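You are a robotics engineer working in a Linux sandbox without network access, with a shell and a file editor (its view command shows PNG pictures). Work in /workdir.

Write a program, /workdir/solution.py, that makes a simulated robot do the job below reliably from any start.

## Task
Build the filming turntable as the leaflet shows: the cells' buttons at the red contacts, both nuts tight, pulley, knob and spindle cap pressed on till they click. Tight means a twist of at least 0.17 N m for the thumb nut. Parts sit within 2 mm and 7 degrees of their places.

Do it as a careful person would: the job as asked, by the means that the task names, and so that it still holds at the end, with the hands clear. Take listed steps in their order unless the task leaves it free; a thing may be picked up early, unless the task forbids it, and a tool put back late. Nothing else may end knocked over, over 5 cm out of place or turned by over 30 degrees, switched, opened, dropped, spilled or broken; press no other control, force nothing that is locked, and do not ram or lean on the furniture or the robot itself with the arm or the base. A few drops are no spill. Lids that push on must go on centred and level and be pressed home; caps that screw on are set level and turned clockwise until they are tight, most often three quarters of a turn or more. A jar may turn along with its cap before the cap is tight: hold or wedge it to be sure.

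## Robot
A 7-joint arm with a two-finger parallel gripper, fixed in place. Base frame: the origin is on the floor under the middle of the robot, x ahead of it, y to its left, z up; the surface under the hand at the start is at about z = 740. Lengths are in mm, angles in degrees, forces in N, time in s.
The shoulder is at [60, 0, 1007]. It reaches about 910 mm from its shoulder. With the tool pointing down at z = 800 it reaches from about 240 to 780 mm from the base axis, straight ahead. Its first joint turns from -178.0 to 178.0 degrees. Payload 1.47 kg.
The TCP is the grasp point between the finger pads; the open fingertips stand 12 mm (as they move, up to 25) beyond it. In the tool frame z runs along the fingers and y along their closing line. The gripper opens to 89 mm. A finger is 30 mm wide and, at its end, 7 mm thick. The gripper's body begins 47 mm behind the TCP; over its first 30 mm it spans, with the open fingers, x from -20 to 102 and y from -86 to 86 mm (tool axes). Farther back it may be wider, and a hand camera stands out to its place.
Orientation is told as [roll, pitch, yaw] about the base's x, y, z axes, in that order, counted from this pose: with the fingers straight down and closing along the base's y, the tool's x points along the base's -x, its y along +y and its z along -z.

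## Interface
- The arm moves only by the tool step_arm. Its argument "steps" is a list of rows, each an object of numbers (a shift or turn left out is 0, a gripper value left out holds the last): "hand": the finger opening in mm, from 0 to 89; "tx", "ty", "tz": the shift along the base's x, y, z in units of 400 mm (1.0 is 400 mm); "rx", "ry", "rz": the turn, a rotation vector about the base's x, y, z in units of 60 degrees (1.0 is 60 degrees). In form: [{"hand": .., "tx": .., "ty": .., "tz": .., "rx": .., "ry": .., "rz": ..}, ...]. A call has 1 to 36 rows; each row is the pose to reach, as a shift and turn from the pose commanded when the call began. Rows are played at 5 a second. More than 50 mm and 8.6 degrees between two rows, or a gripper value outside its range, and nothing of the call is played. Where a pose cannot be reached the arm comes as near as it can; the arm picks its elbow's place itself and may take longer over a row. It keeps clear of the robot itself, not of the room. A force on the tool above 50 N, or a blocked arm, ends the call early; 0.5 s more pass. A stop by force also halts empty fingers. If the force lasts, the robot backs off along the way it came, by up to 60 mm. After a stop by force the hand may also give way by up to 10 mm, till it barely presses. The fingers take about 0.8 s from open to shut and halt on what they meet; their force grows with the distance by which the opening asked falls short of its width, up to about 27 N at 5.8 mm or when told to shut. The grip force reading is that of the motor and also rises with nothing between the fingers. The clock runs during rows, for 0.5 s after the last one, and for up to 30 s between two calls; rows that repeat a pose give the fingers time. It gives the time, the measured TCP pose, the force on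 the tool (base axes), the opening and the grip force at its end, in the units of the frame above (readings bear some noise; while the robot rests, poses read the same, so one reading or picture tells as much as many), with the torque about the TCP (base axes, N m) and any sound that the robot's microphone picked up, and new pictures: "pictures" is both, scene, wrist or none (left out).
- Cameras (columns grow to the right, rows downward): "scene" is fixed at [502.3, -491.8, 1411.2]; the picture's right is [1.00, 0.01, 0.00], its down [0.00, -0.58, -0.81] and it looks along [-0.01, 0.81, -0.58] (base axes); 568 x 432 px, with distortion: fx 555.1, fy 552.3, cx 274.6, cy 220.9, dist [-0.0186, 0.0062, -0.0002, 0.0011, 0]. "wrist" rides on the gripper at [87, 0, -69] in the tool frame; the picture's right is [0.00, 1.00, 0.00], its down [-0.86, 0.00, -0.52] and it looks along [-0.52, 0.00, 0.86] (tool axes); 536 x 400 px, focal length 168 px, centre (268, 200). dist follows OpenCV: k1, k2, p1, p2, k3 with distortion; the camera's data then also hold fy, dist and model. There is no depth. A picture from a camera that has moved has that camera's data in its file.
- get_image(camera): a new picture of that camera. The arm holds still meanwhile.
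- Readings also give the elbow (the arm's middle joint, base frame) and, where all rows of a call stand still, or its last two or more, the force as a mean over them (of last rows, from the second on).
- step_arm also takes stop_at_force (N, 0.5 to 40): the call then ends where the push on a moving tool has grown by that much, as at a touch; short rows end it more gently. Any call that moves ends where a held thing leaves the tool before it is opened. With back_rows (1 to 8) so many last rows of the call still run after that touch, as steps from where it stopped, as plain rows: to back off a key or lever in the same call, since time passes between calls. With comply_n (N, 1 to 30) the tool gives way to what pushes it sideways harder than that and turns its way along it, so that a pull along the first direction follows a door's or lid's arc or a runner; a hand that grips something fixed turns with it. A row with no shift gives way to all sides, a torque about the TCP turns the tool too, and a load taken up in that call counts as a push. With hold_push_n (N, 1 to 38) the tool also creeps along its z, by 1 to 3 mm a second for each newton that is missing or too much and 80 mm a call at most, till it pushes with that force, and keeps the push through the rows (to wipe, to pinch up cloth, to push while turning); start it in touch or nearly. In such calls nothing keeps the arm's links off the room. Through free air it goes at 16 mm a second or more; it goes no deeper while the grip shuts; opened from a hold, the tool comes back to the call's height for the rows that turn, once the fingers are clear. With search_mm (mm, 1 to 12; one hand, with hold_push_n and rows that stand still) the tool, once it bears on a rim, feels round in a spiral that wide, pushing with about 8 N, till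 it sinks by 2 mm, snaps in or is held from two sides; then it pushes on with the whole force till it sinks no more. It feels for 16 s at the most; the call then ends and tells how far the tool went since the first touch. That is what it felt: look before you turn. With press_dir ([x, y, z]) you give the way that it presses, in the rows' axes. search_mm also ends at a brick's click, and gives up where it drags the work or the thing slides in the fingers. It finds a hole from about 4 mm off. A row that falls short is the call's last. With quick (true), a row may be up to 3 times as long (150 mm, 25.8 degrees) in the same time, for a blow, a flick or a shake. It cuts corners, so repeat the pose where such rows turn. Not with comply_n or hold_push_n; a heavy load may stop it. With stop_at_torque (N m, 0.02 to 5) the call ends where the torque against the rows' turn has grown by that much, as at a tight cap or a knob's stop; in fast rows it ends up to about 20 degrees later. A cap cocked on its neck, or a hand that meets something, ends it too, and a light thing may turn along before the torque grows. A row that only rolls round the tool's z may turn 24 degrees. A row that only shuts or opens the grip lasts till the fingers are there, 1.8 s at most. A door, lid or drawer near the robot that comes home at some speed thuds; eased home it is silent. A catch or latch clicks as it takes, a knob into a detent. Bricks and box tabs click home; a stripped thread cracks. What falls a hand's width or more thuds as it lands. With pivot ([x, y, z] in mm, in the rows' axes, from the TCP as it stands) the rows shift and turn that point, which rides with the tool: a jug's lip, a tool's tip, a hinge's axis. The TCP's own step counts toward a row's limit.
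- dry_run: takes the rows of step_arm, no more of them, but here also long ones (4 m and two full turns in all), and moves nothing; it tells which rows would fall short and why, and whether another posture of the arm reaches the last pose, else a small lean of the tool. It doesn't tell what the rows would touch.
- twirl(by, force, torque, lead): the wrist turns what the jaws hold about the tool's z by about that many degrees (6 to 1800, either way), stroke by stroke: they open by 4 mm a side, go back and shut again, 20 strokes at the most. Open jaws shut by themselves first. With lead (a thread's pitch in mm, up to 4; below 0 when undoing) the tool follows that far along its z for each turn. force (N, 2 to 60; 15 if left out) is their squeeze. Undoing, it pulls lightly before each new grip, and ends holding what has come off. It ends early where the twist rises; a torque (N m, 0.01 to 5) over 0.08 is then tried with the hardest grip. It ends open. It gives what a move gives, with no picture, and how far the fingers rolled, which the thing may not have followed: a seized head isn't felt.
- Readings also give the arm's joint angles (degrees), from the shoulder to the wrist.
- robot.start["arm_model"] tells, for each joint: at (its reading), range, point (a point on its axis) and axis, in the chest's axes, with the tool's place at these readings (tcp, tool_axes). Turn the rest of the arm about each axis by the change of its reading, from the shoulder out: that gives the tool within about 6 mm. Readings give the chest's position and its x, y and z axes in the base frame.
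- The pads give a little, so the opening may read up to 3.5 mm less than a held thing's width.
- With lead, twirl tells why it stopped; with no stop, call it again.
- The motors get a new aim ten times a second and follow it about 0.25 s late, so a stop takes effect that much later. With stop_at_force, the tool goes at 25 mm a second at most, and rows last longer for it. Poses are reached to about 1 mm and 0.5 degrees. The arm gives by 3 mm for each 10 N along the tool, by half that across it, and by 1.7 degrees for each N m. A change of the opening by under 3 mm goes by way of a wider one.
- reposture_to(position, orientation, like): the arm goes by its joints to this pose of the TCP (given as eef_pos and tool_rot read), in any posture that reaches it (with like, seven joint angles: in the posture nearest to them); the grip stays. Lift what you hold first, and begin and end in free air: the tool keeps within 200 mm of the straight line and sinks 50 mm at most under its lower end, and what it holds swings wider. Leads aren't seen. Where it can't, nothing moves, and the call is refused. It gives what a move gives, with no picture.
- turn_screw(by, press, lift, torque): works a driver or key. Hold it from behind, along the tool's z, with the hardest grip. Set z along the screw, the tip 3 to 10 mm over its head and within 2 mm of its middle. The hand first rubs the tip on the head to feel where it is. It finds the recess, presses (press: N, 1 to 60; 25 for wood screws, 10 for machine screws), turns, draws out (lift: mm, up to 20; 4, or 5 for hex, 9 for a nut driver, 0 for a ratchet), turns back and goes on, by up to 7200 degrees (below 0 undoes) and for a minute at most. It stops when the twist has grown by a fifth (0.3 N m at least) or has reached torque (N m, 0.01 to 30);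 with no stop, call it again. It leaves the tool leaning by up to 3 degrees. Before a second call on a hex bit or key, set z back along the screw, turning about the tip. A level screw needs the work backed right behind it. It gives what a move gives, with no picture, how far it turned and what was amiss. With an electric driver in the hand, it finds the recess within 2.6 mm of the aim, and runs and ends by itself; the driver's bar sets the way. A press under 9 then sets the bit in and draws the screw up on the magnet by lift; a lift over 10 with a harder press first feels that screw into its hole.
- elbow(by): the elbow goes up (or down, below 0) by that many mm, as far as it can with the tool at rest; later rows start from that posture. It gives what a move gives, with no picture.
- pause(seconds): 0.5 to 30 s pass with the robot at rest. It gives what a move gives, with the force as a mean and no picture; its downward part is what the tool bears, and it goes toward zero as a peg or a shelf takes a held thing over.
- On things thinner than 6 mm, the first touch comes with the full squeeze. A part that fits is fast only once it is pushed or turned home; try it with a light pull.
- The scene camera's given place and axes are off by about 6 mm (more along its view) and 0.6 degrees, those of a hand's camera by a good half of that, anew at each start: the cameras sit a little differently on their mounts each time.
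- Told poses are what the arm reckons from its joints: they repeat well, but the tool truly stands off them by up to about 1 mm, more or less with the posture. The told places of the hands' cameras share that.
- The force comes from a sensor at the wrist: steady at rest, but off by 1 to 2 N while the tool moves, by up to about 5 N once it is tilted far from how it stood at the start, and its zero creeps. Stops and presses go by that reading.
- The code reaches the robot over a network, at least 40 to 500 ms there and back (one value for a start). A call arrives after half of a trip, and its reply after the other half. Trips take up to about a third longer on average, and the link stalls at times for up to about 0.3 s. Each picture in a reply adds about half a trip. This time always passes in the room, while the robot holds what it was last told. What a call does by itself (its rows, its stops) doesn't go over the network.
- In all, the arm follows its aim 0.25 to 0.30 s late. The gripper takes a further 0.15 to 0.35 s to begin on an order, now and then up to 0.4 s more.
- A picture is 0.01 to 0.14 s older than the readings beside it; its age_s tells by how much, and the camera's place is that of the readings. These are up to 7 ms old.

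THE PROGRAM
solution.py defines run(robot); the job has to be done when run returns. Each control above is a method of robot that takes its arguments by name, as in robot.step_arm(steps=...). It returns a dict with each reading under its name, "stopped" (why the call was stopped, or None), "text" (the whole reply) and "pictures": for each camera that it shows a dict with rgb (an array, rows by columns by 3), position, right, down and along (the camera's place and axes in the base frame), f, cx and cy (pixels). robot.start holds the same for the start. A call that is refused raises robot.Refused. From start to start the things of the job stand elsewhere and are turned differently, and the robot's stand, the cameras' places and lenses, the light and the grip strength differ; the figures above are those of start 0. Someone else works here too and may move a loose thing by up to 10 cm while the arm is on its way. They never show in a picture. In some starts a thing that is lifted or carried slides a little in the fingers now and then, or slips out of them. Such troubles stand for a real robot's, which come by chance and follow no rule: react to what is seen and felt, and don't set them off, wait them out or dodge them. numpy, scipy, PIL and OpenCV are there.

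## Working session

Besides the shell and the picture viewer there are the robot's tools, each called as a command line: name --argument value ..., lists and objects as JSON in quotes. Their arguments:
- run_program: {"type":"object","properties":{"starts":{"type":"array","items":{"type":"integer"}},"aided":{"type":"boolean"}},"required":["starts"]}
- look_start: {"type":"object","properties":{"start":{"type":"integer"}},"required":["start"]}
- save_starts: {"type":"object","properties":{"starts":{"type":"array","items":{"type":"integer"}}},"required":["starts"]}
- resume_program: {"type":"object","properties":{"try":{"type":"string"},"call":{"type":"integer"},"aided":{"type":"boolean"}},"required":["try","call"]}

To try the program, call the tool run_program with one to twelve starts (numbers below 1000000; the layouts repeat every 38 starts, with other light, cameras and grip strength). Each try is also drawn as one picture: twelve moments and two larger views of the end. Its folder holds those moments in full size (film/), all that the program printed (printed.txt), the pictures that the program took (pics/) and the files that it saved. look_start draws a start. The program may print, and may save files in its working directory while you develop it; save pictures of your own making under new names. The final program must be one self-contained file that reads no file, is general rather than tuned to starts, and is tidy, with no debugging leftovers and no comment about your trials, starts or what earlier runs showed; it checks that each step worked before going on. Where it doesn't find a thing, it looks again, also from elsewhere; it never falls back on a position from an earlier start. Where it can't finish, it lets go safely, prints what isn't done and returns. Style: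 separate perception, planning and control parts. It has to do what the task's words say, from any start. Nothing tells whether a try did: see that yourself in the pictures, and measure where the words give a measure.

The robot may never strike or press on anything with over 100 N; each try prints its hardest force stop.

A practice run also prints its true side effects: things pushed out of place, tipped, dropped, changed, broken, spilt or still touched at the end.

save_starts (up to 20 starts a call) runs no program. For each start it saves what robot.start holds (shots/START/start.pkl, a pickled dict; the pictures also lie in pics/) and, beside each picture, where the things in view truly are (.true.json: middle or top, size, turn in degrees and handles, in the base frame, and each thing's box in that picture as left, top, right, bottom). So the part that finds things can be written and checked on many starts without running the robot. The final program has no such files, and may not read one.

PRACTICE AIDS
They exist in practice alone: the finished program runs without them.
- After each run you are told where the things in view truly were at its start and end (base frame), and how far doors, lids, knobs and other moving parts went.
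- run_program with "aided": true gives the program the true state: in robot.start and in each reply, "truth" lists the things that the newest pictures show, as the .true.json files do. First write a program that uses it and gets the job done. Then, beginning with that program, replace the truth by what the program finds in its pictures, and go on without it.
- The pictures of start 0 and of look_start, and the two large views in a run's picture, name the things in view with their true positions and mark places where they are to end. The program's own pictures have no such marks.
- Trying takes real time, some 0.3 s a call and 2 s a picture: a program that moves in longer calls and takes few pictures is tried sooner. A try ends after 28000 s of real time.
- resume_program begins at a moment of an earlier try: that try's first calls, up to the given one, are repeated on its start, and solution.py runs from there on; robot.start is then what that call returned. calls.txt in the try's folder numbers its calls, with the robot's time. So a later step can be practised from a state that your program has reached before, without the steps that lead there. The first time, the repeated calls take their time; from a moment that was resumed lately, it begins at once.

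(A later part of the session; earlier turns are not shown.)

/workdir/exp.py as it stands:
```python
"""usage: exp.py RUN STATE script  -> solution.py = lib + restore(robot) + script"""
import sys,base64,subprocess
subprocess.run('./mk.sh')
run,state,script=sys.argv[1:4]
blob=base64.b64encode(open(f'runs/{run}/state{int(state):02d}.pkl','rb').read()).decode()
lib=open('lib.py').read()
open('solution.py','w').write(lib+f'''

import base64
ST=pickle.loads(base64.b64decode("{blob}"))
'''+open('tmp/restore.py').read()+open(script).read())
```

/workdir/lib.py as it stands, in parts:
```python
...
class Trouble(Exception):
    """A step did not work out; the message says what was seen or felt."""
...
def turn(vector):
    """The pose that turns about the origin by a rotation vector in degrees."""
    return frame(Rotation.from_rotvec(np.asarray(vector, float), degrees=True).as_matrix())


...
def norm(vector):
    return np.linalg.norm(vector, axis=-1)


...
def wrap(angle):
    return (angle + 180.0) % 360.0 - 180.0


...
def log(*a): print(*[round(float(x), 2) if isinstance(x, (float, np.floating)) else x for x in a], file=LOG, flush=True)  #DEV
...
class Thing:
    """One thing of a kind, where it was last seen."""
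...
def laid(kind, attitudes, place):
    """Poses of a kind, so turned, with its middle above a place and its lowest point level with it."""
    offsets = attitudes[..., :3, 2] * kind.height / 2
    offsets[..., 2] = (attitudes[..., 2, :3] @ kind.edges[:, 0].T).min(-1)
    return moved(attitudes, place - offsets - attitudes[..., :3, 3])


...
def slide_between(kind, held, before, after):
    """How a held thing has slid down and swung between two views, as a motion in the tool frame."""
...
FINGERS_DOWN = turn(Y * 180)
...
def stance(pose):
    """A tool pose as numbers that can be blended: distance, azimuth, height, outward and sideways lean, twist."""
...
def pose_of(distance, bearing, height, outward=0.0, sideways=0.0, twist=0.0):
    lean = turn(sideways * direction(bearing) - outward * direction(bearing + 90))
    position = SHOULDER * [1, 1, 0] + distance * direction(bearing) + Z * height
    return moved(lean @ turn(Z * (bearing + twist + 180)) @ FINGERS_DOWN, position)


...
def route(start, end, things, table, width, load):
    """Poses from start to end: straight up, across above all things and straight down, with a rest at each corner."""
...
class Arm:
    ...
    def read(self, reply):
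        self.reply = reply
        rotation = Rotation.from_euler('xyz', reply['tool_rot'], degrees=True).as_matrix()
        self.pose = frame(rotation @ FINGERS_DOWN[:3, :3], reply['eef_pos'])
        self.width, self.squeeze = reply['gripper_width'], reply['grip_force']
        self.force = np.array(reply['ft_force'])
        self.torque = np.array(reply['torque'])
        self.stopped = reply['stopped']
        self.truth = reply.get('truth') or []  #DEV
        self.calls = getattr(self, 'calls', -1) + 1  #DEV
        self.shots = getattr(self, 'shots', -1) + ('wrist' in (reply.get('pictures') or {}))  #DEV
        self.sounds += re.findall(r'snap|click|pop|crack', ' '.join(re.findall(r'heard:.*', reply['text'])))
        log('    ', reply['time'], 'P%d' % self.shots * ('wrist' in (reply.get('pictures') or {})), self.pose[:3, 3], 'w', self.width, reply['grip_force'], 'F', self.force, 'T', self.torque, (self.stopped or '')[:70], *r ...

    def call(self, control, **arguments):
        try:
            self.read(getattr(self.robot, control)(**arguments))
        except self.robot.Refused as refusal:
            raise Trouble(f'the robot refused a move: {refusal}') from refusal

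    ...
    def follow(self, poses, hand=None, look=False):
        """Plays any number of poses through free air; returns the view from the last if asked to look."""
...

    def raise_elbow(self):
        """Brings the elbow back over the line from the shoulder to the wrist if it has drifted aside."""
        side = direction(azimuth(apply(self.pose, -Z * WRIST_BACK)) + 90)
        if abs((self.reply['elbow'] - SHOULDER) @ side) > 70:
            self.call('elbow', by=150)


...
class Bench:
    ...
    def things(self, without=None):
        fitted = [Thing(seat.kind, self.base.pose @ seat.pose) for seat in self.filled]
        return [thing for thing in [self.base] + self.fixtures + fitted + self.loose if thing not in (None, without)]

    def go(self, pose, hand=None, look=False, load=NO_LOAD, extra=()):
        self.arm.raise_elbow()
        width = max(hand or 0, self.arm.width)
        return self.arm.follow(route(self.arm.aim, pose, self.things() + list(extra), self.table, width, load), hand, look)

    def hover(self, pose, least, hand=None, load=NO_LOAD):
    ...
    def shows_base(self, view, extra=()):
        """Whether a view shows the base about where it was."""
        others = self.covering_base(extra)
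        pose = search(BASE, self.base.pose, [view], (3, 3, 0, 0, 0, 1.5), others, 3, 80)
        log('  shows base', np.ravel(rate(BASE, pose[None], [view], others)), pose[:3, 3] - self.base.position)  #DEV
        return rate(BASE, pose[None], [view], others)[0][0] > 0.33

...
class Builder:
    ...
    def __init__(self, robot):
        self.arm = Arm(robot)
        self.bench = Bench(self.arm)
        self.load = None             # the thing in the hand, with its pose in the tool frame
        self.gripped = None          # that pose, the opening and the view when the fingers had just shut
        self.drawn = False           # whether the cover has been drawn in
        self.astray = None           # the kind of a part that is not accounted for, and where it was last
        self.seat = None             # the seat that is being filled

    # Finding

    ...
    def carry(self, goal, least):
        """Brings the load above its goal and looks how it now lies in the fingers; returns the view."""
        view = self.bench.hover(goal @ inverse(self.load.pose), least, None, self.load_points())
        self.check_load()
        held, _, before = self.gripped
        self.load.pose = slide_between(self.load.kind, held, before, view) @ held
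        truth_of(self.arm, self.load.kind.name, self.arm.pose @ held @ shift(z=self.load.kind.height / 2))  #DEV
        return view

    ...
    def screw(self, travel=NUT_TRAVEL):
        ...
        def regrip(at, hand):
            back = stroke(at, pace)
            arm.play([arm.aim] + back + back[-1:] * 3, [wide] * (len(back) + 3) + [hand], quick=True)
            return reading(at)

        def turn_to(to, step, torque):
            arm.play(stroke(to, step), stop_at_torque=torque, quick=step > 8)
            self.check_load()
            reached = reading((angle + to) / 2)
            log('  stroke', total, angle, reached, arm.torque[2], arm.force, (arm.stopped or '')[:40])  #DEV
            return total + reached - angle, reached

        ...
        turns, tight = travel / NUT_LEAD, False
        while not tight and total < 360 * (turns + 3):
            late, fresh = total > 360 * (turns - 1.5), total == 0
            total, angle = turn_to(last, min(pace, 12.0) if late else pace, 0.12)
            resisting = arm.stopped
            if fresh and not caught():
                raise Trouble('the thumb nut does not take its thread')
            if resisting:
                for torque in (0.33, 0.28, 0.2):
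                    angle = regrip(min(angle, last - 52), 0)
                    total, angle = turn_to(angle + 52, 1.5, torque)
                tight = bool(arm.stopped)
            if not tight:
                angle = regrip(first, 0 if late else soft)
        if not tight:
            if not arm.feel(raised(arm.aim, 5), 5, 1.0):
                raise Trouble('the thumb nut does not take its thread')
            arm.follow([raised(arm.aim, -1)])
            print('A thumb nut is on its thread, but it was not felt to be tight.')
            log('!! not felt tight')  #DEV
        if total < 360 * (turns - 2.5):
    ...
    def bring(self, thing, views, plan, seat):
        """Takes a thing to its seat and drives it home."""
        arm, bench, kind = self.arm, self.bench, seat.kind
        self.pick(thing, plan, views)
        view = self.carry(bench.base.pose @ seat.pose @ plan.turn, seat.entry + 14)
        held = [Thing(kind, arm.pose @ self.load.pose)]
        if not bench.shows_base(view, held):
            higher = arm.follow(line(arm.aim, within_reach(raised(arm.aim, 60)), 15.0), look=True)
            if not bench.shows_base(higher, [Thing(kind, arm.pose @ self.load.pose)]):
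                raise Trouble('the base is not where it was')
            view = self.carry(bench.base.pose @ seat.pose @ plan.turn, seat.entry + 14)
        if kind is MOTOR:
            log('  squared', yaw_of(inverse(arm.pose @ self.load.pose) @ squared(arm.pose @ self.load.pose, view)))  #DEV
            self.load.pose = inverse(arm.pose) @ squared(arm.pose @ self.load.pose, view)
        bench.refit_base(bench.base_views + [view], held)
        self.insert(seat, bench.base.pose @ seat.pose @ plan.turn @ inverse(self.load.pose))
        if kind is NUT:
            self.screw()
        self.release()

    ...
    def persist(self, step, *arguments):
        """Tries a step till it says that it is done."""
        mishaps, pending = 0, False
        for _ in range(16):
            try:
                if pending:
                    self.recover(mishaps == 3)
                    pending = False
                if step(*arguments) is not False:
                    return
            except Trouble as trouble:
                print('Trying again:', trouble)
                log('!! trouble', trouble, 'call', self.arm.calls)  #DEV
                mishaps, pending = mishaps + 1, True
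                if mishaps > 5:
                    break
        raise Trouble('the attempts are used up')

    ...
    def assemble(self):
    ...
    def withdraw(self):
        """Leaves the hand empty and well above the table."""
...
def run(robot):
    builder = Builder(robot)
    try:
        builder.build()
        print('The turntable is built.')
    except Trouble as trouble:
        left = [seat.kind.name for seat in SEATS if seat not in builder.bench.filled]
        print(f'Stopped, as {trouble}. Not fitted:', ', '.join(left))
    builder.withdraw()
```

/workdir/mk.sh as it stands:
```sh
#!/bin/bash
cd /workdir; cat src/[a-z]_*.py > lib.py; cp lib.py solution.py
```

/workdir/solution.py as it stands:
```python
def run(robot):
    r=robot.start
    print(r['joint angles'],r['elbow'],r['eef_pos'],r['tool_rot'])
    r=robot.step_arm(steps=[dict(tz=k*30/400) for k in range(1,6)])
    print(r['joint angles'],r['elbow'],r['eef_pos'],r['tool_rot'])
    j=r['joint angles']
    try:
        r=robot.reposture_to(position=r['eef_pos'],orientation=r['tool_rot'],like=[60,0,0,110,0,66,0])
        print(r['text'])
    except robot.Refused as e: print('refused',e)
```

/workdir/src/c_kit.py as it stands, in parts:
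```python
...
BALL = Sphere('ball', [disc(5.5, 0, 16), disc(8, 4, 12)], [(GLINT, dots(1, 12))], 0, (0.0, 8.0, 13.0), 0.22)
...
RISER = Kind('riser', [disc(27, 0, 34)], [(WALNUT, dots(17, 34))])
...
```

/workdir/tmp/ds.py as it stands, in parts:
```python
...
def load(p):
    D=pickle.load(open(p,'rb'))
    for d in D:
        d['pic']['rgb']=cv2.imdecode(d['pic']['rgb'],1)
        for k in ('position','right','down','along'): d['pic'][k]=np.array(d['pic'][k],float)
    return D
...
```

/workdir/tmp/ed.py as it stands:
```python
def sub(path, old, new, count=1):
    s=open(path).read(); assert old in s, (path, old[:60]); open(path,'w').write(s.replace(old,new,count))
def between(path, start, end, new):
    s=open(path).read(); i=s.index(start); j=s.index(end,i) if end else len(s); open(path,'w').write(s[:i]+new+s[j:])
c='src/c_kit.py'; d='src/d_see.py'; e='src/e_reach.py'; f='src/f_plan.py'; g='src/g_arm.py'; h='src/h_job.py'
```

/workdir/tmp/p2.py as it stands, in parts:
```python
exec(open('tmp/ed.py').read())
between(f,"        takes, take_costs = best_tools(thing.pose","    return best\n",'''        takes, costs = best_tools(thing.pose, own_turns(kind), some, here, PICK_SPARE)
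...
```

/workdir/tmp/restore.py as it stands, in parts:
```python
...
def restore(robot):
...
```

```bash
cd /workdir; python - <<'E'
exec(open('tmp/ed.py').read())
sub(g,"""    def raise_elbow(self):""","""    def rolled_over(self):
        \"\"\"Whether the forearm has rolled over, as it may while the fingers point along it. That shortens the reach.\"\"\"
        return abs(self.reply['joint angles'][4]) > 90

    def reposture(self, distance, bearing, height):
        \"\"\"Goes by the joints to a place, with the fingers down and the arm in its usual posture.\"\"\"
        self.call('reposture_to', position=pose_of(distance, bearing, height)[:3, 3].tolist(),
                  orientation=[0.0, 0.0, float(wrap(bearing + 180))], like=[float(bearing), 0, 0, 115, 0, 65, 0])
        self.aim = self.pose

    def raise_elbow(self):""")
sub(h,"""        self.arm.raise_elbow()
        width = max(hand or 0, self.arm.width)
        return self.arm.follow(route(self.arm.aim, pose, self.things() + list(extra), self.table, width, load), hand, look)
""","""        arm, things = self.arm, self.things() + list(extra)
        width = max(hand or 0, arm.width)
        if arm.rolled_over():
            log('!! rolled over', arm.reply['joint angles'])  #DEV
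            _, bearing, height, outward, _, twist = stance(arm.aim)
            if height < self.table + 160:
                high = pose_of(480, bearing, self.table + 230, max(outward, 15), 0, twist)
                arm.follow(route(arm.aim, high, things, self.table, width, load))
            arm.reposture(450, bearing, self.table + 250)
        arm.raise_elbow()
        return arm.follow(route(arm.aim, pose, things, self.table, width, load), hand, look)
""")
sub(h,"""                for torque in (0.33, 0.28, 0.2):
                    angle = regrip(min(angle, last - 52), 0)
                    total, angle = turn_to(angle + 52, 1.5, torque)
                tight = bool(arm.stopped)
""","""                for torque in (0.33, 0.28, 0.2):
                    before, angle = total, regrip(min(angle, last - 52), 0)
                    total, angle = turn_to(angle + 52, 1.5, torque)
                tight = bool(arm.stopped) and total - before < 25
""")
sub(h,"""        self.load.pose = slide_between(self.load.kind, held, before, view) @ held
""","""        if self.load.kind is not BALL:
            self.load.pose = slide_between(self.load.kind, held, before, view) @ held
""")
sub(h,"""        held = [Thing(kind, arm.pose @ self.load.pose)]
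        if not bench.shows_base(view, held):""","""        if norm((self.load.pose - self.gripped[0])[:3, 3]) > 6.5 and seat not in self.regripped:
            self.regripped.add(seat)
            raise Trouble(f'the {kind.name} seems to have slid far in the fingers')
        held = [Thing(kind, arm.pose @ self.load.pose)]
        if not bench.shows_base(view, held):""")
sub(h,"""        self.seat = None             # the seat that is being filled
""","""        self.seat = None             # the seat that is being filled
        self.regripped = set()       # the seats whose parts have had a second grip after a slide
""")
sub(g,"'T', self.torque, (self.stopped","'T', self.torque, 'J', *reply['joint angles'][4:6], (self.stopped")
E
cat > tmp/s1.py <<'E'
def run(robot):
    b=restore(robot)
    print(pose_of(450,60,990)[:3,:3], Rotation.from_euler('xyz',[0,0,wrap(60+180)],degrees=True).as_matrix()@FINGERS_DOWN[:3,:3])
    r=[t for t in b.bench.loose if t.kind is RISER][0]
    r.pose=laid(RISER,turn(Z*59.6)@turn(Y*90),np.array([336,474,740.]))
    b.bench.upset.add(RISER)
    b.assemble(); b.withdraw()
E
python exp.py 031_start210 18 tmp/s1.py
```

```text
(no output)
```

resume_program --try "031_start210" --call 437 --aided true

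```text
start 210: the program ran to its end; ended at 1398 s after 32 calls; force stops 0; side effects: none; picture: runs/033_start210/film.png
truly, at the start (base frame, mm): turntable base middle [495.0, 485.0, 773.0], turned -61.0 degrees; small motor middle [419.0, 355.0, 752.0], turned -115.0 degrees; idler wheel middle [228.0, 491.0, 747.0], turned -73.0 degrees; thrust bearing middle [291.0, 426.0, 744.0], turned -91.0 degrees; drive wheel middle [218.0, 582.0, 748.0], turned 140.0 degrees; steel ball middle [567.0, 175.0, 748.0], turned -79.0 degrees; steel ball middle [642.0, 155.0, 748.0], turned -116.0 degrees; steel ball middle [367.0, 401.0, 748.0], turned 134.0 degrees; steel ball middle [540.0, 205.0, 761.0], turned 138.0 degrees; cell cover middle [736.0, 364.0, 759.0], turned -47.0 degrees; control board middle [786.0, 223.0, 751.0], turned 52.0 degrees; turntable platter middle [368.0, 685.0, 747.0], turned -45.0 degrees; walnut riser middle [212.0, 698.0, 757.0], turned 37.0 degrees; drive pulley middle [370.0, 417.0, 746.0], turned -132.0 degrees; teal cell middle [628.0, 321.0, 757.0], turned -47.0 degrees; teal cell middle [685.0, 260.0, 757.0], turned -47.0 degrees
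truly, at the end (base frame, mm): turntable base middle [495.0, 484.0, 773.0], turned -61.0 degrees; cell cover middle [561.0, 435.0, 777.0], turned 118.0 degrees; control board middle [500.0, 395.0, 769.0], turned -61.0 degrees; turntable platter middle [470.0, 531.0, 791.0], turned -46.0 degrees; walnut riser middle [470.0, 530.0, 806.0], turned -35.0 degrees; teal cell middle [548.0, 429.0, 763.0], turned -61.0 degrees; thumb nut middle [540.0, 474.0, 785.0], turned 20.0 degrees; thumb nut middle [582.0, 397.0, 785.0], turned 54.0 degrees; speed knob middle [500.0, 395.0, 779.0], turned 158.0 degrees; turntable leaflet middle [675.0, 653.0, 873.0], turned -45.0 degrees; parts rest middle [686.0, 318.0, 748.0], turned -47.0 degrees
[[ 0.5   0.87 -0.  ]
 [ 0.87 -0.5  -0.  ]
 [-0.    0.   -1.  ]] [[ 0.5   0.87 -0.  ]
 [ 0.87 -0.5  -0.  ]
 [-0.    0.   -1.  ]]
```

```bash
cd /workdir; cut -c1-220 runs/033_start210/log.txt; grep -c 'out of reach.*row 1$' runs/031_*/log.txt; grep -c elbow runs/031_*/calls.txt
```

```text
     1298.6 P0 [264.5 415.1 832.6] w 88.7 0.0 F [-0.4  1.4 -0.8] T [-0.22 -0.05  0.  ] J -150.5 -58.7 
== riser 1298.6 call 0
!! rolled over [89.1, 41.4, -39.9, 90.9, -150.5, -58.7, 160.9]
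     1301.2  [272.6 431.2 970.4] w 88.7 0.1 F [-0.8  0.9 -0.6] T [-0.11 -0.13 -0.05] J -145.0 -61.2 
     1307.2  [258.6 404.  989.9] w 88.7 0.1 F [-0.6  1.5 -0.7] T [-0.24 -0.1  -0.01] J -0.3 66.2 
     1309.6 P1 [321.4 381.9 832.7] w 88.7 0.1 F [-0.9  1.3 -0.6] T [-0.21 -0.13  0.  ] J 1.5 41.1 
     1311.9 P2 [263.1 416.3 832.8] w 88.7 0.1 F [-0.7  1.  -0.5] T [-0.14 -0.1   0.  ] J 0.5 41.3 
  seen riser [328.42 458.1  766.96] [ 1.02 -1.24  0.  ] 0.91 90
  move aside riser
     1316.0 P3 [321.7 380.9 832.9] w 88.7 0.2 F [-0.4  1.5 -0.7] T [-0.22 -0.07 -0.02] J 1.2 41.1 
     1318.3 P4 [263.5 414.8 832.7] w 88.7 0.0 F [-0.9  1.3 -0.5] T [-0.18 -0.13  0.  ] J 0.3 41.1 
  seen riser [328.67 457.52 766.96] [ 0.25 -0.58  0.  ] 0.94 90
  stage 11.57 [556.61  59.63 781.05 -16.    -0.29   1.03] [241.24 492.72 740.  ] [-21.15   0.    20.72] 54 tilt 90.0 18.0 [514.39  69.8  777.45  56.    -0.     0.  ]
     1325.9 P5 [341.5 479.7 808.7] w 76.0 0.1 F [-0.8  1.7 -0.4] T [-0.25 -0.11  0.05] J 1.4 71.2 
  last look 0.96 0.9
  TRUTH walnut riser [-0.04  1.54  1.  ] yaw 90 tilt 90
     1327.9  [341.5 479.8 808.9] w 61.9 0.0 F [-0.6  1.7 -0.7] T [-0.27 -0.09  0.05] J 1.4 71.2 
     1331.3  [341.9 480.3 781.1] w 61.9 0.1 F [-0.7  2.  -0.5] T [-0.3  -0.09  0.06] J 1.4 68.1 
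     1333.4 P6 [341.9 480.4 781.5] w 54.0 27.6 F [-0.7  1.9 -0.6] T [-0.28 -0.09  0.06] J 1.3 68.1 
  gripped [-0.25 -0.53  0.59] width 54.0 54
     1335.4  [341.4 479.7 801.2] w 54.0 27.7 F [-0.5  2.1 -1.3] T [-0.32 -0.06  0.04] J 1.2 70.2 
     1340.2 P7 [237.7 482.2 809.1] w 54.0 27.3 F [-2.5 -0.1 -0.9] T [ 0.06 -0.23 -0.28] J 0.3 -57.1 
  slide 0.0 0 0.83 still [0.83] best 0.75 0 0.83
  TRUTH walnut riser [0.23 0.72 0.55] yaw -92 tilt 15
     1342.7  [237.6 482.5 788.3] w 54.0 27.0 F [-2.3  0.  -1. ] T [ 0.06 -0.21 -0.27] J 0.3 -60.1 
     1346.6  [237.8 482.6 775.8] w 54.0 27.1 F [-2.8 -0.2  0.3] T [ 0.09 -0.25 -0.32] J 0.4 -61.8 stopped in row 16: the force on the tool changed by as much as was ask
     1348.3  [237.8 482.7 775.9] w 58.9 0.1 F [-2.8 -0.4 -0.7] T [ 0.1  -0.26 -0.32] J 0.4 -61.8 
     1350.5  [237.3 481.7 810.9] w 58.9 0.1 F [-2.7  0.1 -0.6] T [ 0.05 -0.25 -0.31] J 0.5 -57.0 
     1353.7 P8 [243.1 399.6 822.4] w 88.7 0.0 F [-1.1  1.5 -0.8] T [-0.21 -0.15  0.  ] J 0.4 37.9 
     1356.0 P9 [179.5 423.1 822.2] w 88.7 0.1 F [-0.4  1.5 -0.8] T [-0.22 -0.06 -0.01] J -0.6 37.9 
  seen riser [243.09 493.09 740.  ] [1.85 0.37 0.  ] 0.9 0
  plan 0.03 [525.98  69.63 769.66   0.     0.     0.18] [670.15  52.19 818.16   0.     0.     6.21] [ 0.   -0.   29.66] 54
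     1360.3 P10 [243.7 492.6 797.2] w 76.0 0.1 F [-1.   1.7 -0.6] T [-0.25 -0.15 -0.02] J -0.6 40.9 
  last look 0.94 0.89
  TRUTH walnut riser [ 1.42  1.68 -0.  ] yaw -93 tilt 0
     1362.4  [243.6 492.5 797.3] w 61.9 0.0 F [-0.9  1.4 -0.7] T [-0.2  -0.14 -0.02] J -0.6 40.9 
     1365.8  [243.3 492.8 769.3] w 61.9 0.0 F [-1.   1.3 -0.4] T [-0.2  -0.15  0.  ] J -0.8 37.2 
     1368.1 P11 [243.2 492.8 769.5] w 54.0 27.3 F [-0.9  1.4 -0.5] T [-0.21 -0.13  0.  ] J -0.8 37.3 
  gripped [ 0.28 -0.26 -0.16] width 54.0 54
     1370.1  [243.3 492.5 789.4] w 54.0 27.6 F [-1.3  1.8 -1.3] T [-0.26 -0.19  0.  ] J -0.9 39.8 
     1374.7 P12 [470.7 528.2 855.1] w 54.0 27.3 F [-0.9  1.5 -0.9] T [-0.23 -0.14 -0.01] J 1.5 66.1 
  slide 0.0 0 0.81 still [0.81] best 1.25 0 0.83
  TRUTH walnut riser [0.58 0.21 0.4 ] yaw -93 tilt 0
  shows base [0.59 0.67] [0.28 1.09 0.  ]
  base [-0.65  0.3   0.31] 0.47 [0.31]
     1377.1  [469.8 528.1 846. ] w 54.0 27.7 F [-0.7  1.4 -0.9] T [-0.21 -0.09 -0.01] J 1.4 65.0 
     1383.5  [469.6 528.7 818.5] w 54.0 27.8 F [-1.1  1.5  0.1] T [-0.2  -0.17 -0.01] J 1.3 61.7 stopped in row 28: the force on the tool changed by as much as was ask
  depth [0.31 0.12 0.5 ] []
     1385.1  [469.6 528.6 818.4] w 58.9 0.1 F [-0.8  1.7 -0.5] T [-0.25 -0.13 -0.01] J 1.3 61.7 
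     1387.3  [470.  528.7 853.3] w 58.9 0.1 F [-0.6  1.7 -0.8] T [-0.25 -0.09 -0.01] J 1.0 65.9 
     1389.5 P13 [442.7 440.4 870.9] w 88.7 0.0 F [-1.   1.6 -0.9] T [-0.23 -0.14 -0.01] J 1.3 56.2 
     1391.8 P14 [389.6 482.1 870.6] w 88.7 0.1 F [-0.8  1.2 -0.7] T [-0.17 -0.13 -0.01] J 0.3 56.2 
  base [ 0.5  -0.31 -0.08] -0.32 [0.59 0.5 ]
  examined [ 1.03  0.12 -0.89] 0.0 score 0.9 nominal 0.88
  TRUTH walnut riser [-0.81 -0.2   0.5 ] yaw 26 tilt 0
     1395.4  [390.  482.  901.2] w 88.7 0.0 F [-0.8  1.1 -0.6] T [-0.15 -0.12 -0.01] J 0.2 60.4 
     1398.2  [389.6 482.5 951.1] w 88.7 0.0 F [-1.   1.7 -0.9] T [-0.24 -0.15 -0.01] J 0.0 67.7 
runs/031_start190/log.txt:1
runs/031_start193/log.txt:2
runs/031_start196/log.txt:6
runs/031_start200/log.txt:6
runs/031_start204/log.txt:2
runs/031_start207/log.txt:6
runs/031_start210/log.txt:11
runs/031_start212/log.txt:1
runs/031_start217/log.txt:3
runs/031_start221/log.txt:5
runs/031_start223/log.txt:0
runs/031_start226/log.txt:1
runs/031_start190/calls.txt:1
runs/031_start193/calls.txt:2
runs/031_start196/calls.txt:6
runs/031_start200/calls.txt:6
runs/031_start204/calls.txt:2
runs/031_start207/calls.txt:6
runs/031_start210/calls.txt:11
runs/031_start212/calls.txt:1
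runs/031_start217/calls.txt:3
runs/031_start221/calls.txt:5
runs/031_start223/calls.txt:0
runs/031_start226/calls.txt:1
```

```bash
cd /workdir; ./mk.sh; awk '/^== ball 1057/{f=1} /^== ball 11/{f=0} f' runs/031_start207/log.txt | cut -c1-170 | head -50; grep -h 'last look' runs/031_*/log.txt runs/027_*/log.txt | awk '$4<0.3{print $3,$4}' | sort -k2 -n | head -40 | tr '\n' ';'
```

```text
== ball 1057.2 call 350
     1063.0 P139 [622.5 -67.1 814. ] w 88.7 0.0 F [-0.7 -0.3 -0.3] T [ 0.04 -0.09 -0.01] 
     1065.1 P140 [626.5   0.2 814.1] w 88.4 0.1 F [-0.4 -0.1 -0.2] T [ 0.01 -0.05 -0.01] 
  seen ball [713.55 -38.95 740.3 ] [2.69 1.29 0.  ] 0.32 0
  plan 3.15 [646.89  -2.79 769.47   0.     0.   -42.21] [496.5   47.19 801.47   0.     0.    -4.62] [10.5  -0.   29.17] 16
     1073.2 P141 [707.  -30.7 797.2] w 38.1 0.1 F [-0.6 -0.2  0.2] T [ 0.02 -0.08 -0.02] 
  last look 0.32 0.07
  TRUTH steel ball [ 0.39 -4.13 -0.3 ] yaw -53 tilt 120
!! trouble the ball is no longer where it was call 353
     1075.9  [706.7 -30.5 827.7] w 38.1 0.1 F [-0.5 -0.4 -0.2] T [ 0.05 -0.05 -0.02] 
     1080.3 P142 [389.6 335.7 871.5] w 88.7 0.0 F [-0.1 -0.2 -0.1] T [ 0.02  0.   -0.01] 
     1083.0 P143 [351.8 356.6 871.3] w 88.7 0.1 F [-0.3 -0.3 -0.3] T [ 0.05 -0.04 -0.01] 
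  shows base [0.81 0.95] [-0.48  0.31  0.  ]
     1087.6 P144 [625.7 -65.8 814. ] w 88.7 0.1 F [ 0.  -0.5 -0.1] T [ 0.06  0.02 -0.01] 
     1089.7 P145 [628.9   1.6 814. ] w 88.7 0.2 F [-0.3 -0.2 -0.5] T [ 0.02 -0.04 -0.01] 
  seen ball [711.71 -38.68 740.3 ] [-1.9   0.18  0.  ] 0.4 0
  plan 2.67 [645.05  -2.78 768.57   0.     0.   -42.22] [496.5   47.19 800.57   0.     0.    -4.62] [10.5  -0.   28.27] 16
     1097.2 P146 [704.8 -30.4 796.8] w 38.4 0.2 F [-0.5 -0.3  0. ] T [ 0.04 -0.06 -0.01] 
  last look 0.43 0.03
  TRUTH steel ball [ 2.33 -4.41 -0.3 ] yaw -53 tilt 120
!! trouble the ball is no longer where it was call 359
     1099.9  [705.  -30.2 826.8] w 38.4 0.1 F [-0.5 -0.3 -0.4] T [ 0.04 -0.06 -0.01] 
     1104.2 P147 [390.2 335.9 870.8] w 88.7 0.1 F [-0.1 -0.4 -0.1] T [ 0.06  0.01 -0.01] 
     1106.9 P148 [352.1 356.6 871.3] w 88.7 0.0 F [-0.4 -0.4 -0.3] T [ 0.04 -0.04 -0.01] 
  shows base [0.78 0.95] [-0.22 -0.04  0.  ]
     1111.5 P149 [622.8 -65.6 814.4] w 88.7 0.1 F [-0.3 -0.2 -0.2] T [ 0.01 -0.03 -0.01] 
     1113.6 P150 [627.1   1.9 814.3] w 88.7 0.0 F [-0.6 -0.4 -0.1] T [ 0.05 -0.07 -0.01] 
  seen ball [713.66 -41.4  740.3 ] [ 1.99 -2.81  0.  ] 0.41 0
  plan 5.65 [647.13  -3.01 769.47   0.     0.   -41.99] [496.5   47.19 801.47   0.     0.    -4.62] [10.5  -0.   29.17] 16
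     1122.3 P151 [706.8 -33.  797.5] w 37.6 0.0 F [-0.1 -0.6 -0.3] T [ 0.08  0.   -0.01] 
  last look 0.41 0.18
  TRUTH steel ball [ 0.26 -1.59 -0.3 ] yaw -53 tilt 120
     1124.2  [706.8 -33.  797.5] w 23.6 0.2 F [-0.1 -0.6 -0.5] T [ 0.07  0.   -0.01] 
     1127.5  [706.4 -33.5 769.7] w 23.6 0.0 F [-0.5 -0.3 -0.2] T [ 0.04 -0.06 -0.01] 
     1129.3 P152 [706.4 -33.5 769.8] w 16.0 27.8 F [-0.3 -0.5 -0.2] T [ 0.06 -0.01  0.  ] 
  gripped [0.39 0.32 0.29] width 16.0 16
     1131.2  [706.8 -33.1 789.5] w 16.0 27.8 F [-0.6 -0.5 -0.2] T [ 0.06 -0.06 -0.02] 
     1138.7 P153 [397.7 364.8 818.8] w 16.0 28.0 F [-0.1 -0.6 -0.4] T [ 0.07  0.01 -0.01] 
  slide 0.0 0 0.48 still [0.48] best 0.0 0 0.48
  TRUTH steel ball [ 0.81 -0.33 -0.32] yaw -58 tilt 120
  shows base [0.71 0.96] [-0.03 -0.25  0.  ]
  base [ 0.08  0.03 -0.08] -0.11 [0.65 0.67 0.63]
     1141.1  [397.1 364.4 809.6] w 16.0 27.9 F [-0.4 -0.4 -0.7] T [ 0.05 -0.04 -0.01] 
     1143.5  [397.7 364.7 801.6] w 16.0 27.9 F [-0.3 -0.6 -0.4] T [ 0.07 -0.02 -0.01] 
  depth [-0.15  1.31  3.84] []
     1145.0  [397.7 364.7 801.8] w 20.4 0.0 F [-0.3 -0.6 -0.2] T [ 0.08 -0.03 -0.01] 
     1147.2  [397.7 364.3 837.3] w 20.4 0.1 F [-0.6 -0.3  0.1] T [ 0.04 -0.07 -0.01] 
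     1149.3 P154 [370.4 285.5 842.4] w 88.7 0.1 F [-0.3 -0.6 -0.6] T [ 0.08 -0.03 -0.01] 
     1151.5 P155 [320.8 331.8 842.3] w 88.7 0.0 F [-0.3 -0.1 -0.1] T [ 0.02 -0.02  0.  ] 
  base [-0.49 -0.23 -0.25] 0.09 [0.63 0.64]
0.87 0.01;0.43 0.03;0.88 0.05;0.32 0.07;0.52 0.07;0.54 0.13;0.54 0.14;0.47 0.15;0.46 0.16;0.41 0.18;0.49 0.18;0.4 0.2;0.52 0.21;0.93 0.21;0.92 0.26;
```

```bash
cd /workdir; cat tmp/v7.py; cat dev.py | head -60; python tmp/v7.py "[('031_start207',(714,-43,748),[139,140,141,144,145,146,149,150,151])]" 26 260 5
```

```text
import sys; sys.path.insert(0,'.')
from tmp.c1 import *
def crops(items,half,n=240,cols=6,gain=1.0):
    ims=[]
    for run,at,ps in items:
        st=pickle.load(open(sorted(glob.glob(f'runs/{run}/state*.pkl'))[-1],'rb')); paths=sorted(glob.glob(f'runs/{run}/pics/*_wrist.png'),key=lambda p:(len(p),p))
        for k in ps:
            v=pic_view(paths[k],st['mount']); im=zoom(v,np.array(at,float),half,n,gain=gain); cv2.putText(im,'%s P%d'%(run[9:],k),(5,18),0,.5,(0,255,255),1); ims.append(im)
    cv2.imwrite('tmp/o.png',grid(ims,min(cols,len(ims))))
if __name__=='__main__': crops(eval(sys.argv[1]),*map(eval,sys.argv[2:]))
from lib import *
import pickle,time,cv2
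from tmp.ds import load,SETS
from tmp.crop import grid
np.set_printoptions(precision=2,suppress=True,linewidth=160)
def views_of(path):
    D=load(path); mount=np.eye(4); V=[]
    for d in D:
        v=View(d['pic'],d['pose'],d['width'],mount); v.rgb=d['pic']['rgb']; v.tag=d['tag']; V.append(v)
    return V
def zoom(view,at,half,n=300,things=(),gain=1.0):
    eye=view.pose[:3,3]; at=np.array(at,float); z=at-eye; d=norm(z); z=z/d
    up=-view.pose[:3,1]; x=unit(np.cross(z,up)); y=np.cross(z,x)
    g=(np.arange(n)+.5)/n*2*half-half; u,v=np.meshgrid(g,g)
    m=view.project(at+u[...,None]*x+v[...,None]*y).astype(np.float32)
    im=cv2.remap(np.ascontiguousarray(view.rgb[:,:,::-1]),m,None,cv2.INTER_LANCZOS4)
    if gain!=1: im=cv2.convertScaleAbs(im,alpha=gain)
    for t in things:
        P=apply(t.pose,view.outline(t.kind,t.pose)[0]); q=P-eye; q=q*(d/(q@z))[:,None]
        for a,b in zip((q@x+half)/2/half*n-.5,(q@y+half)/2/half*n-.5): cv2.circle(im,(int(a*16),int(b*16)),12,(255,0,255),-1,cv2.LINE_AA,4)
    return im
def mvals(m): return np.concatenate([m[:3,3],turn_between(np.eye(4),m)])
NAMES={'small motor':MOTOR,'idler wheel':IDLER,'thrust bearing':BEARING,'drive wheel':DRIVE,'steel ball':BALL,'cell cover':COVER,'control board':BOARD,'turntable platter':PLATTER,'walnut riser':RISER,'drive pulley':PULLEY,'teal cell':CELL,'turntable base':BASE}
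def calibrated(s):
    V=views_of(SETS[s]); m,b=pickle.load(open('tmp/cal.pkl','rb'))[s]; V[0].mount[:]=m
    return V,b
def close6():
    V=views_of('runs/009_start6/data.pkl'); b=calibrate(upright(378,449,740,-46),V[:5]); return V,b
import glob,json
_C={}
def casts_of(path):
    import os
    dn=os.path.dirname(path)
    if dn not in _C:
        _C[dn]=[]
        for p in sorted(glob.glob(dn+'/*_wrist.png'),key=lambda p:(len(p),p))[1:8]: tones_of(cv2.imread(p)[...,::-1],_C[dn])
    return list(_C[dn])
def pic_view(path,mount,width=89):
    from geo import cam_load
    c=cam_load(path); told=frame(np.column_stack([c[k] for k in('right','down','along')]),c['position'])
    s,co=0.5191,0.8547
    cam=frame(np.column_stack([(0,1,0),(-co,0,-s),(-s,0,co)]),(87,0,-69))
    v=View(c,told@inverse(cam),width,mount,casts_of(path)); v.rgb=c['rgb']; v.tag=path[-13:-10]; return v
def close24():
    m=nudge(np.eye(4),[0.3,2.7,4.0,0,0.17,-0.3]); return {int(p[-13:-10]):pic_view(p,m) for p in sorted(glob.glob('runs/005_start24/pics/*wrist.png'))}
KINDS={k.name:k for k in list(KIT)+[BASE,TRAY,LEAFLET,*BYSTANDERS]}
def inv(s): return [Thing(KINDS[n],p,sc) for n,p,sc in pickle.load(open(f'tmp/inv{s}.pkl','rb'))]
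def state(run,k):
    st=pickle.load(open(f'runs/{run}/state{k:02d}.pkl','rb'))
    base=Thing(BASE,st['base']); fx=[Thing(KINDS[n],p,s) for n,p,s in st['fixtures']]; loose=[Thing(KINDS[n],p,s) for n,p,s in st['loose']]
    fitted=[Thing(SEATS[i].kind,st['base']@SEATS[i].pose) for i in st['filled']]
    return st,[base]+fx+fitted+loose,loose
def pics_between(run,t0,t1):
    out=[]
    for p in sorted(glob.glob(f'runs/{run}/pics/*_wrist.json')):
        j=json.load(open(p)); out.append((int(p[-14:-11]),j.get('time')))
    return out
```

View /workdir/tmp/o.png

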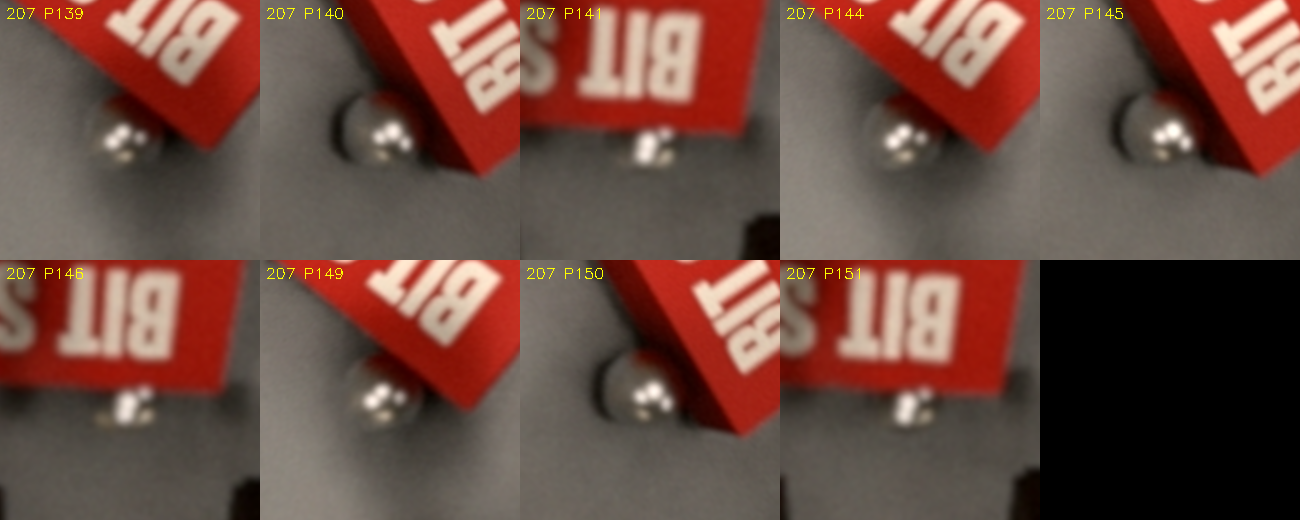

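```bash
cd /workdir; python - <<'E'
exec(open('tmp/ed.py').read())
sub(h,"""            except Trouble as trouble:
                print('Trying again:', trouble)""","""            except (Trouble, ValueError) as trouble:     # the latter comes from a fit that has nothing to go on
                print('Trying again:', trouble)""")
sub(h,"""        print('The turntable is built.')
    except Trouble as trouble:""","""        print('All parts of the turntable are fitted.')
    except Exception as trouble:""")
E
cat > final.sh <<'E'
#!/bin/bash
cd /workdir; ./mk.sh; grep -v '#DEV' lib.py > final.py; python -m py_compile final.py && cp final.py solution.py
E
chmod +x final.sh; ./final.sh; wc solution.py; python -m pyflakes solution.py 2>&1 | head; awk 'length>124{print FILENAME":"FNR": "length}' solution.py | wc -l; awk 'length>124{print FNR": "length": "$0}' solution.py; grep -n -i -E 'log\(|pickle|truth|open\(|DEV' solution.py
python - <<'E'
import ast,re,collections
src=open('/workdir/solution.py').read(); t=ast.parse(src)
names=collections.Counter(re.findall(r'[A-Za-z_]\w*',src))
for n in ast.walk(t):
    if isinstance(n,(ast.FunctionDef,ast.ClassDef)) and names[n.name]<2: print('unused def',n.name)
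    if isinstance(n,ast.Name) and isinstance(n.ctx,ast.Store) and names[n.id]<2: print('unused name',n.id)
    if isinstance(n,ast.Attribute) and isinstance(n.ctx,ast.Store) and names[n.attr]<2: print('unused attr',n.attr)
for f in ast.walk(t):
    if isinstance(f,ast.FunctionDef):
        st={n.id for n in ast.walk(f) if isinstance(n,ast.Name) and isinstance(n.ctx,ast.Store)}|{a.arg for a in f.args.args}
        ld={n.id for n in ast.walk(f) if isinstance(n,ast.Name) and isinstance(n.ctx,ast.Load)}
        if st-ld-{'_','self'}: print(f.name,st-ld-{'_','self'})
E
grep -n 'torque' solution.py
```

```text
  2031  12960 104272 solution.py
python3.13: No module named pyflakes
21
713: 126:     points = apply(thing.pose, np.concatenate([middle + share * (thing.kind.edges[::7, 0] - middle) for share in (0.3, 0.7)]))
735: 126:     return np.mean([(norm(sample(view.tones, view.project(points))[:, 1:3]) < 0.13) | hidden(others, view.pose[:3, 3], points)
793: 127:     poses = [search(kind, laid(kind, way, place), views, (8, 8, 0, 0, 0, 15), others, 5, 200) for way in tumbles(kind) * upset]
840: 127:     motions = np.array([moved(pivot @ turn(Y * swing) @ inverse(pivot), down * slide) for slide, swing in zip(slides, swings)])
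841: 126:     found = sample(after.grain, np.array([after.project(apply(after.tool @ motion, points)) for motion in motions]) + offsets)
1044: 125:                                                (fingers, 2.3, 0.9, 2.5), (fingers, 4.5, 0.9, 1.0), (fingers, 1.0, 1.9, 0.8)):
1116: 129:     takes = np.array([upright(*middle, bearing) @ turn(Y * pitch) @ FINGERS_DOWN @ shift(slide, 0, depth - fingertip(hold.width))
1125: 134:         outcomes = np.select([tilts < 30, np.abs(tilts - 90) < 20, tilts > 165], [tilts / 4, 20 + np.abs(tilts - 90) / 2, 50], np.inf)
1127: 135:         totals = costs[some] + outcomes[some] + fall / 1.5 + leaning_costs(goals[some] @ tools[some], hold.width, there, RELEASE_SPARE)
1128: 134:         plans += [Transfer(tools[k], hold.width, inverse(spot) @ goals[k], total) for k, total in zip(some, totals) if total < np.inf]
1206: 125:     height = max(safe_height([start] + blend(start, end, 8.0, 4.0), things, table, width, load), min(start[2, 3], end[2, 3]))
1218: 125:     for lean, twist, up, back in itertools.product((0, 12, 24, 36), range(-120, 121, 30), (0, 25, 55, 90), (0, 35, 70, 110)):
1281: 126:             self.aim = path[np.argmin(norm(path[:, :3, 3] - self.pose[:3, 3]) + 50 * norm(path[:, :3, 0] - self.pose[:3, 0]))]
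1428: 125:         views += [self.go(within_reach(pose_of(distance - 50, bearing + np.degrees(aside / distance), self.table + 130, 20)),
1458: 127:             self.fixtures += [thing for thing in [discover_leaflet(chart, self.base)] if thing and thing.score > LEAFLET.least]
1480: 125:                 found = discover(chart, kind, self.missing(kind), self.things(), self.refuted, kind in self.upset, **options)
1613: 125:         now = rate(kind, search(kind, thing.pose, [view], (1.5, 1.5, 0, 0, 0, 0), others, 2, 40)[None], [view], others)[0][0]
1620: 127:                 other.berth += 2.0 * (other is not thing and apart(other.pose, take) < other.kind.radius + plan.width / 2 + 30)
1722: 125:             if plan_transfer(thing, goal, [other for other in bench.things(thing) if other not in gone], bench.table, exact):
1734: 131:         plans = {by: plan_transfer(Thing(COVER, moved(cover.pose, way * by)), goal, fixed, bench.table) for by in range(16, 65, 8)}
1974: 129:             if kind is self.seat.kind and bench.missing(kind) > 0 and apart(shift(*here), bench.base.pose @ self.seat.pose) < 60:
486:    logs = np.log(cv2.GaussianBlur(np.asarray(rgb, np.float32), (0, 0), 0.6) + 20)
489:    brightness, chroma = logs.mean(-1), np.minimum(logs - white, np.log(255 + 20) - white.max()) @ CHROMA
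unused def __post_init__
1254:        self.torque = np.array(reply['torque'])
1819:        def turn_to(to, step, torque):
1820:            arm.play(stroke(to, step), stop_at_torque=torque, quick=step > 8)
1841:                for torque in (0.33, 0.28, 0.2):
1843:                    total, angle = turn_to(angle + 52, 1.5, torque)
```

```bash
cd /workdir; cp final.py tmp/before.py; grep -n -v '#DEV' src/*.py | awk -F: '{s=$0; sub(/^[^:]*:[^:]*:/,"",s); if (length(s)>120) print $1":"$2":"s}'
```

```text
src/c_kit.py:64:BASE = Kind('base', [block(259, 143.5, 0, PLATE - 0.3, corner=7, spacing=6)] + [solid.placed(shift(z=PLATE)) for solid in (
src/c_kit.py:89:CELL = Kind('cell', [solid.placed(ALONG_X) for solid in (disc(9, -32.3, 30.7), disc(9.05, 17, 26.7), disc(3, 30.7, 32.5))],
src/c_kit.py:186:            Hold(12, 21, 5.8, tuple(range(0, 360, 30)), (0, -6, 6, -9.5, 9.5), least=4.5, pitches=(0, *range(8, 57, 8)))],
src/d_see.py:8:ASLANT, FALLEN = 3.5, 35.0           # tilts beyond which a thing has to be set down level, or stood up, before it is fitted
src/d_see.py:77:    """Log brightness, chroma and glint. The colour cast that the grey table shows is added to the list and taken out."""
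src/d_see.py:90:    """A picture of the hand camera. All views share `mount`, the correction of its told place, and its colour `casts`."""
src/d_see.py:291:                best, yaws, rests = (np.where(score > best, *pair) for pair in ((score, best), (yaw, yaws), (rest, rests)))
src/d_see.py:305:    points = apply(thing.pose, np.concatenate([middle + share * (thing.kind.edges[::7, 0] - middle) for share in (0.3, 0.7)]))
src/d_see.py:327:    return np.mean([(norm(sample(view.tones, view.project(points))[:, 1:3]) < 0.13) | hidden(others, view.pose[:3, 3], points)
src/d_see.py:385:    poses = [search(kind, laid(kind, way, place), views, (8, 8, 0, 0, 0, 15), others, 5, 200) for way in tumbles(kind) * upset]
src/d_see.py:395:    aloft = tilt_of(free.pose) > 0.1 or free.position[2] > table + floor - 2 and abs(free.position[2] - table - rest) > 3.5
src/d_see.py:432:    motions = np.array([moved(pivot @ turn(Y * swing) @ inverse(pivot), down * slide) for slide, swing in zip(slides, swings)])
src/d_see.py:433:    found = sample(after.grain, np.array([after.project(apply(after.tool @ motion, points)) for motion in motions]) + offsets)
src/d_see.py:441:    """The held motor's pose, turned about its shaft till its near flat runs along the lines that the view shows there."""
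src/f_plan.py:103:    costs = np.where(reachable(tools) & reachable(raised(tools, 25.0)), lean_of(tools) / 12 + twists(tools) / 200, np.inf)
src/f_plan.py:107:                                               (fingers, 2.3, 0.9, 2.5), (fingers, 4.5, 0.9, 1.0), (fingers, 1.0, 1.9, 0.8)):
src/f_plan.py:178:    ways = np.array(list(itertools.product(bearings, range(-56, 57, 8), (0, -5, 5, -9, 9, -12, 12), (0.5, 2.5, 4.5, 7))))
src/f_plan.py:179:    takes = np.array([upright(*middle, bearing) @ turn(Y * pitch) @ FINGERS_DOWN @ shift(slide, 0, depth - fingertip(hold.width))
src/f_plan.py:188:        outcomes = np.select([tilts < 30, np.abs(tilts - 90) < 20, tilts > 165], [tilts / 4, 20 + np.abs(tilts - 90) / 2, 50], np.inf)
src/f_plan.py:190:        totals = costs[some] + outcomes[some] + fall / 1.5 + leaning_costs(goals[some] @ tools[some], hold.width, there, RELEASE_SPARE)
src/f_plan.py:191:        plans += [Transfer(tools[k], hold.width, inverse(spot) @ goals[k], total) for k, total in zip(some, totals) if total < np.inf]
src/f_plan.py:269:    height = max(safe_height([start] + blend(start, end, 8.0, 4.0), things, table, width, load), min(start[2, 3], end[2, 3]))
src/f_plan.py:281:    for lean, twist, up, back in itertools.product((0, 12, 24, 36), range(-120, 121, 30), (0, 25, 55, 90), (0, 35, 70, 110)):
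src/g_arm.py:55:            self.aim = path[np.argmin(norm(path[:, :3, 3] - self.pose[:3, 3]) + 50 * norm(path[:, :3, 0] - self.pose[:3, 0]))]
src/h_job.py:67:            tried = [assess(BASE, search(BASE, pose, views, (6, 6, 10, 0, 0, 3)), views) for pose in chart.places(BASE, 3)]
src/h_job.py:87:        views += [self.go(within_reach(pose_of(distance - 50, bearing + np.degrees(aside / distance), self.table + 130, 20)),
src/h_job.py:118:            self.fixtures += [thing for thing in [discover_leaflet(chart, self.base)] if thing and thing.score > LEAFLET.least]
src/h_job.py:142:                found = discover(chart, kind, self.missing(kind), self.things(), self.refuted, kind in self.upset, **options)
src/h_job.py:282:        now = rate(kind, search(kind, thing.pose, [view], (1.5, 1.5, 0, 0, 0, 0), others, 2, 40)[None], [view], others)[0][0]
src/h_job.py:291:                other.berth += 2.0 * (other is not thing and apart(other.pose, take) < other.kind.radius + plan.width / 2 + 30)
src/h_job.py:395:                      key=lambda other: min(apart(other.pose, thing.pose), apart(other.pose, goal)) - other.kind.radius)[:4]
src/h_job.py:397:            if plan_transfer(thing, goal, [other for other in bench.things(thing) if other not in gone], bench.table, exact):
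src/h_job.py:409:        plans = {by: plan_transfer(Thing(COVER, moved(cover.pose, way * by)), goal, fixed, bench.table) for by in range(16, 65, 8)}
src/h_job.py:412:        swept = Relief([Thing(COVER, moved(cover.pose, way * step)) for step in (0, by / 2, by + 5)], 0.0, cover.position)
src/h_job.py:477:        """Turns the nut down by about that much, stroke by stroke with a light grip, then tightens it with a hard one."""
src/h_job.py:540:        """Looks whether a part is in its seat. If it is not, it counts as loose again, unless it was felt to be fast."""
src/h_job.py:661:            if kind is self.seat.kind and bench.missing(kind) > 0 and apart(shift(*here), bench.base.pose @ self.seat.pose) < 60:
```

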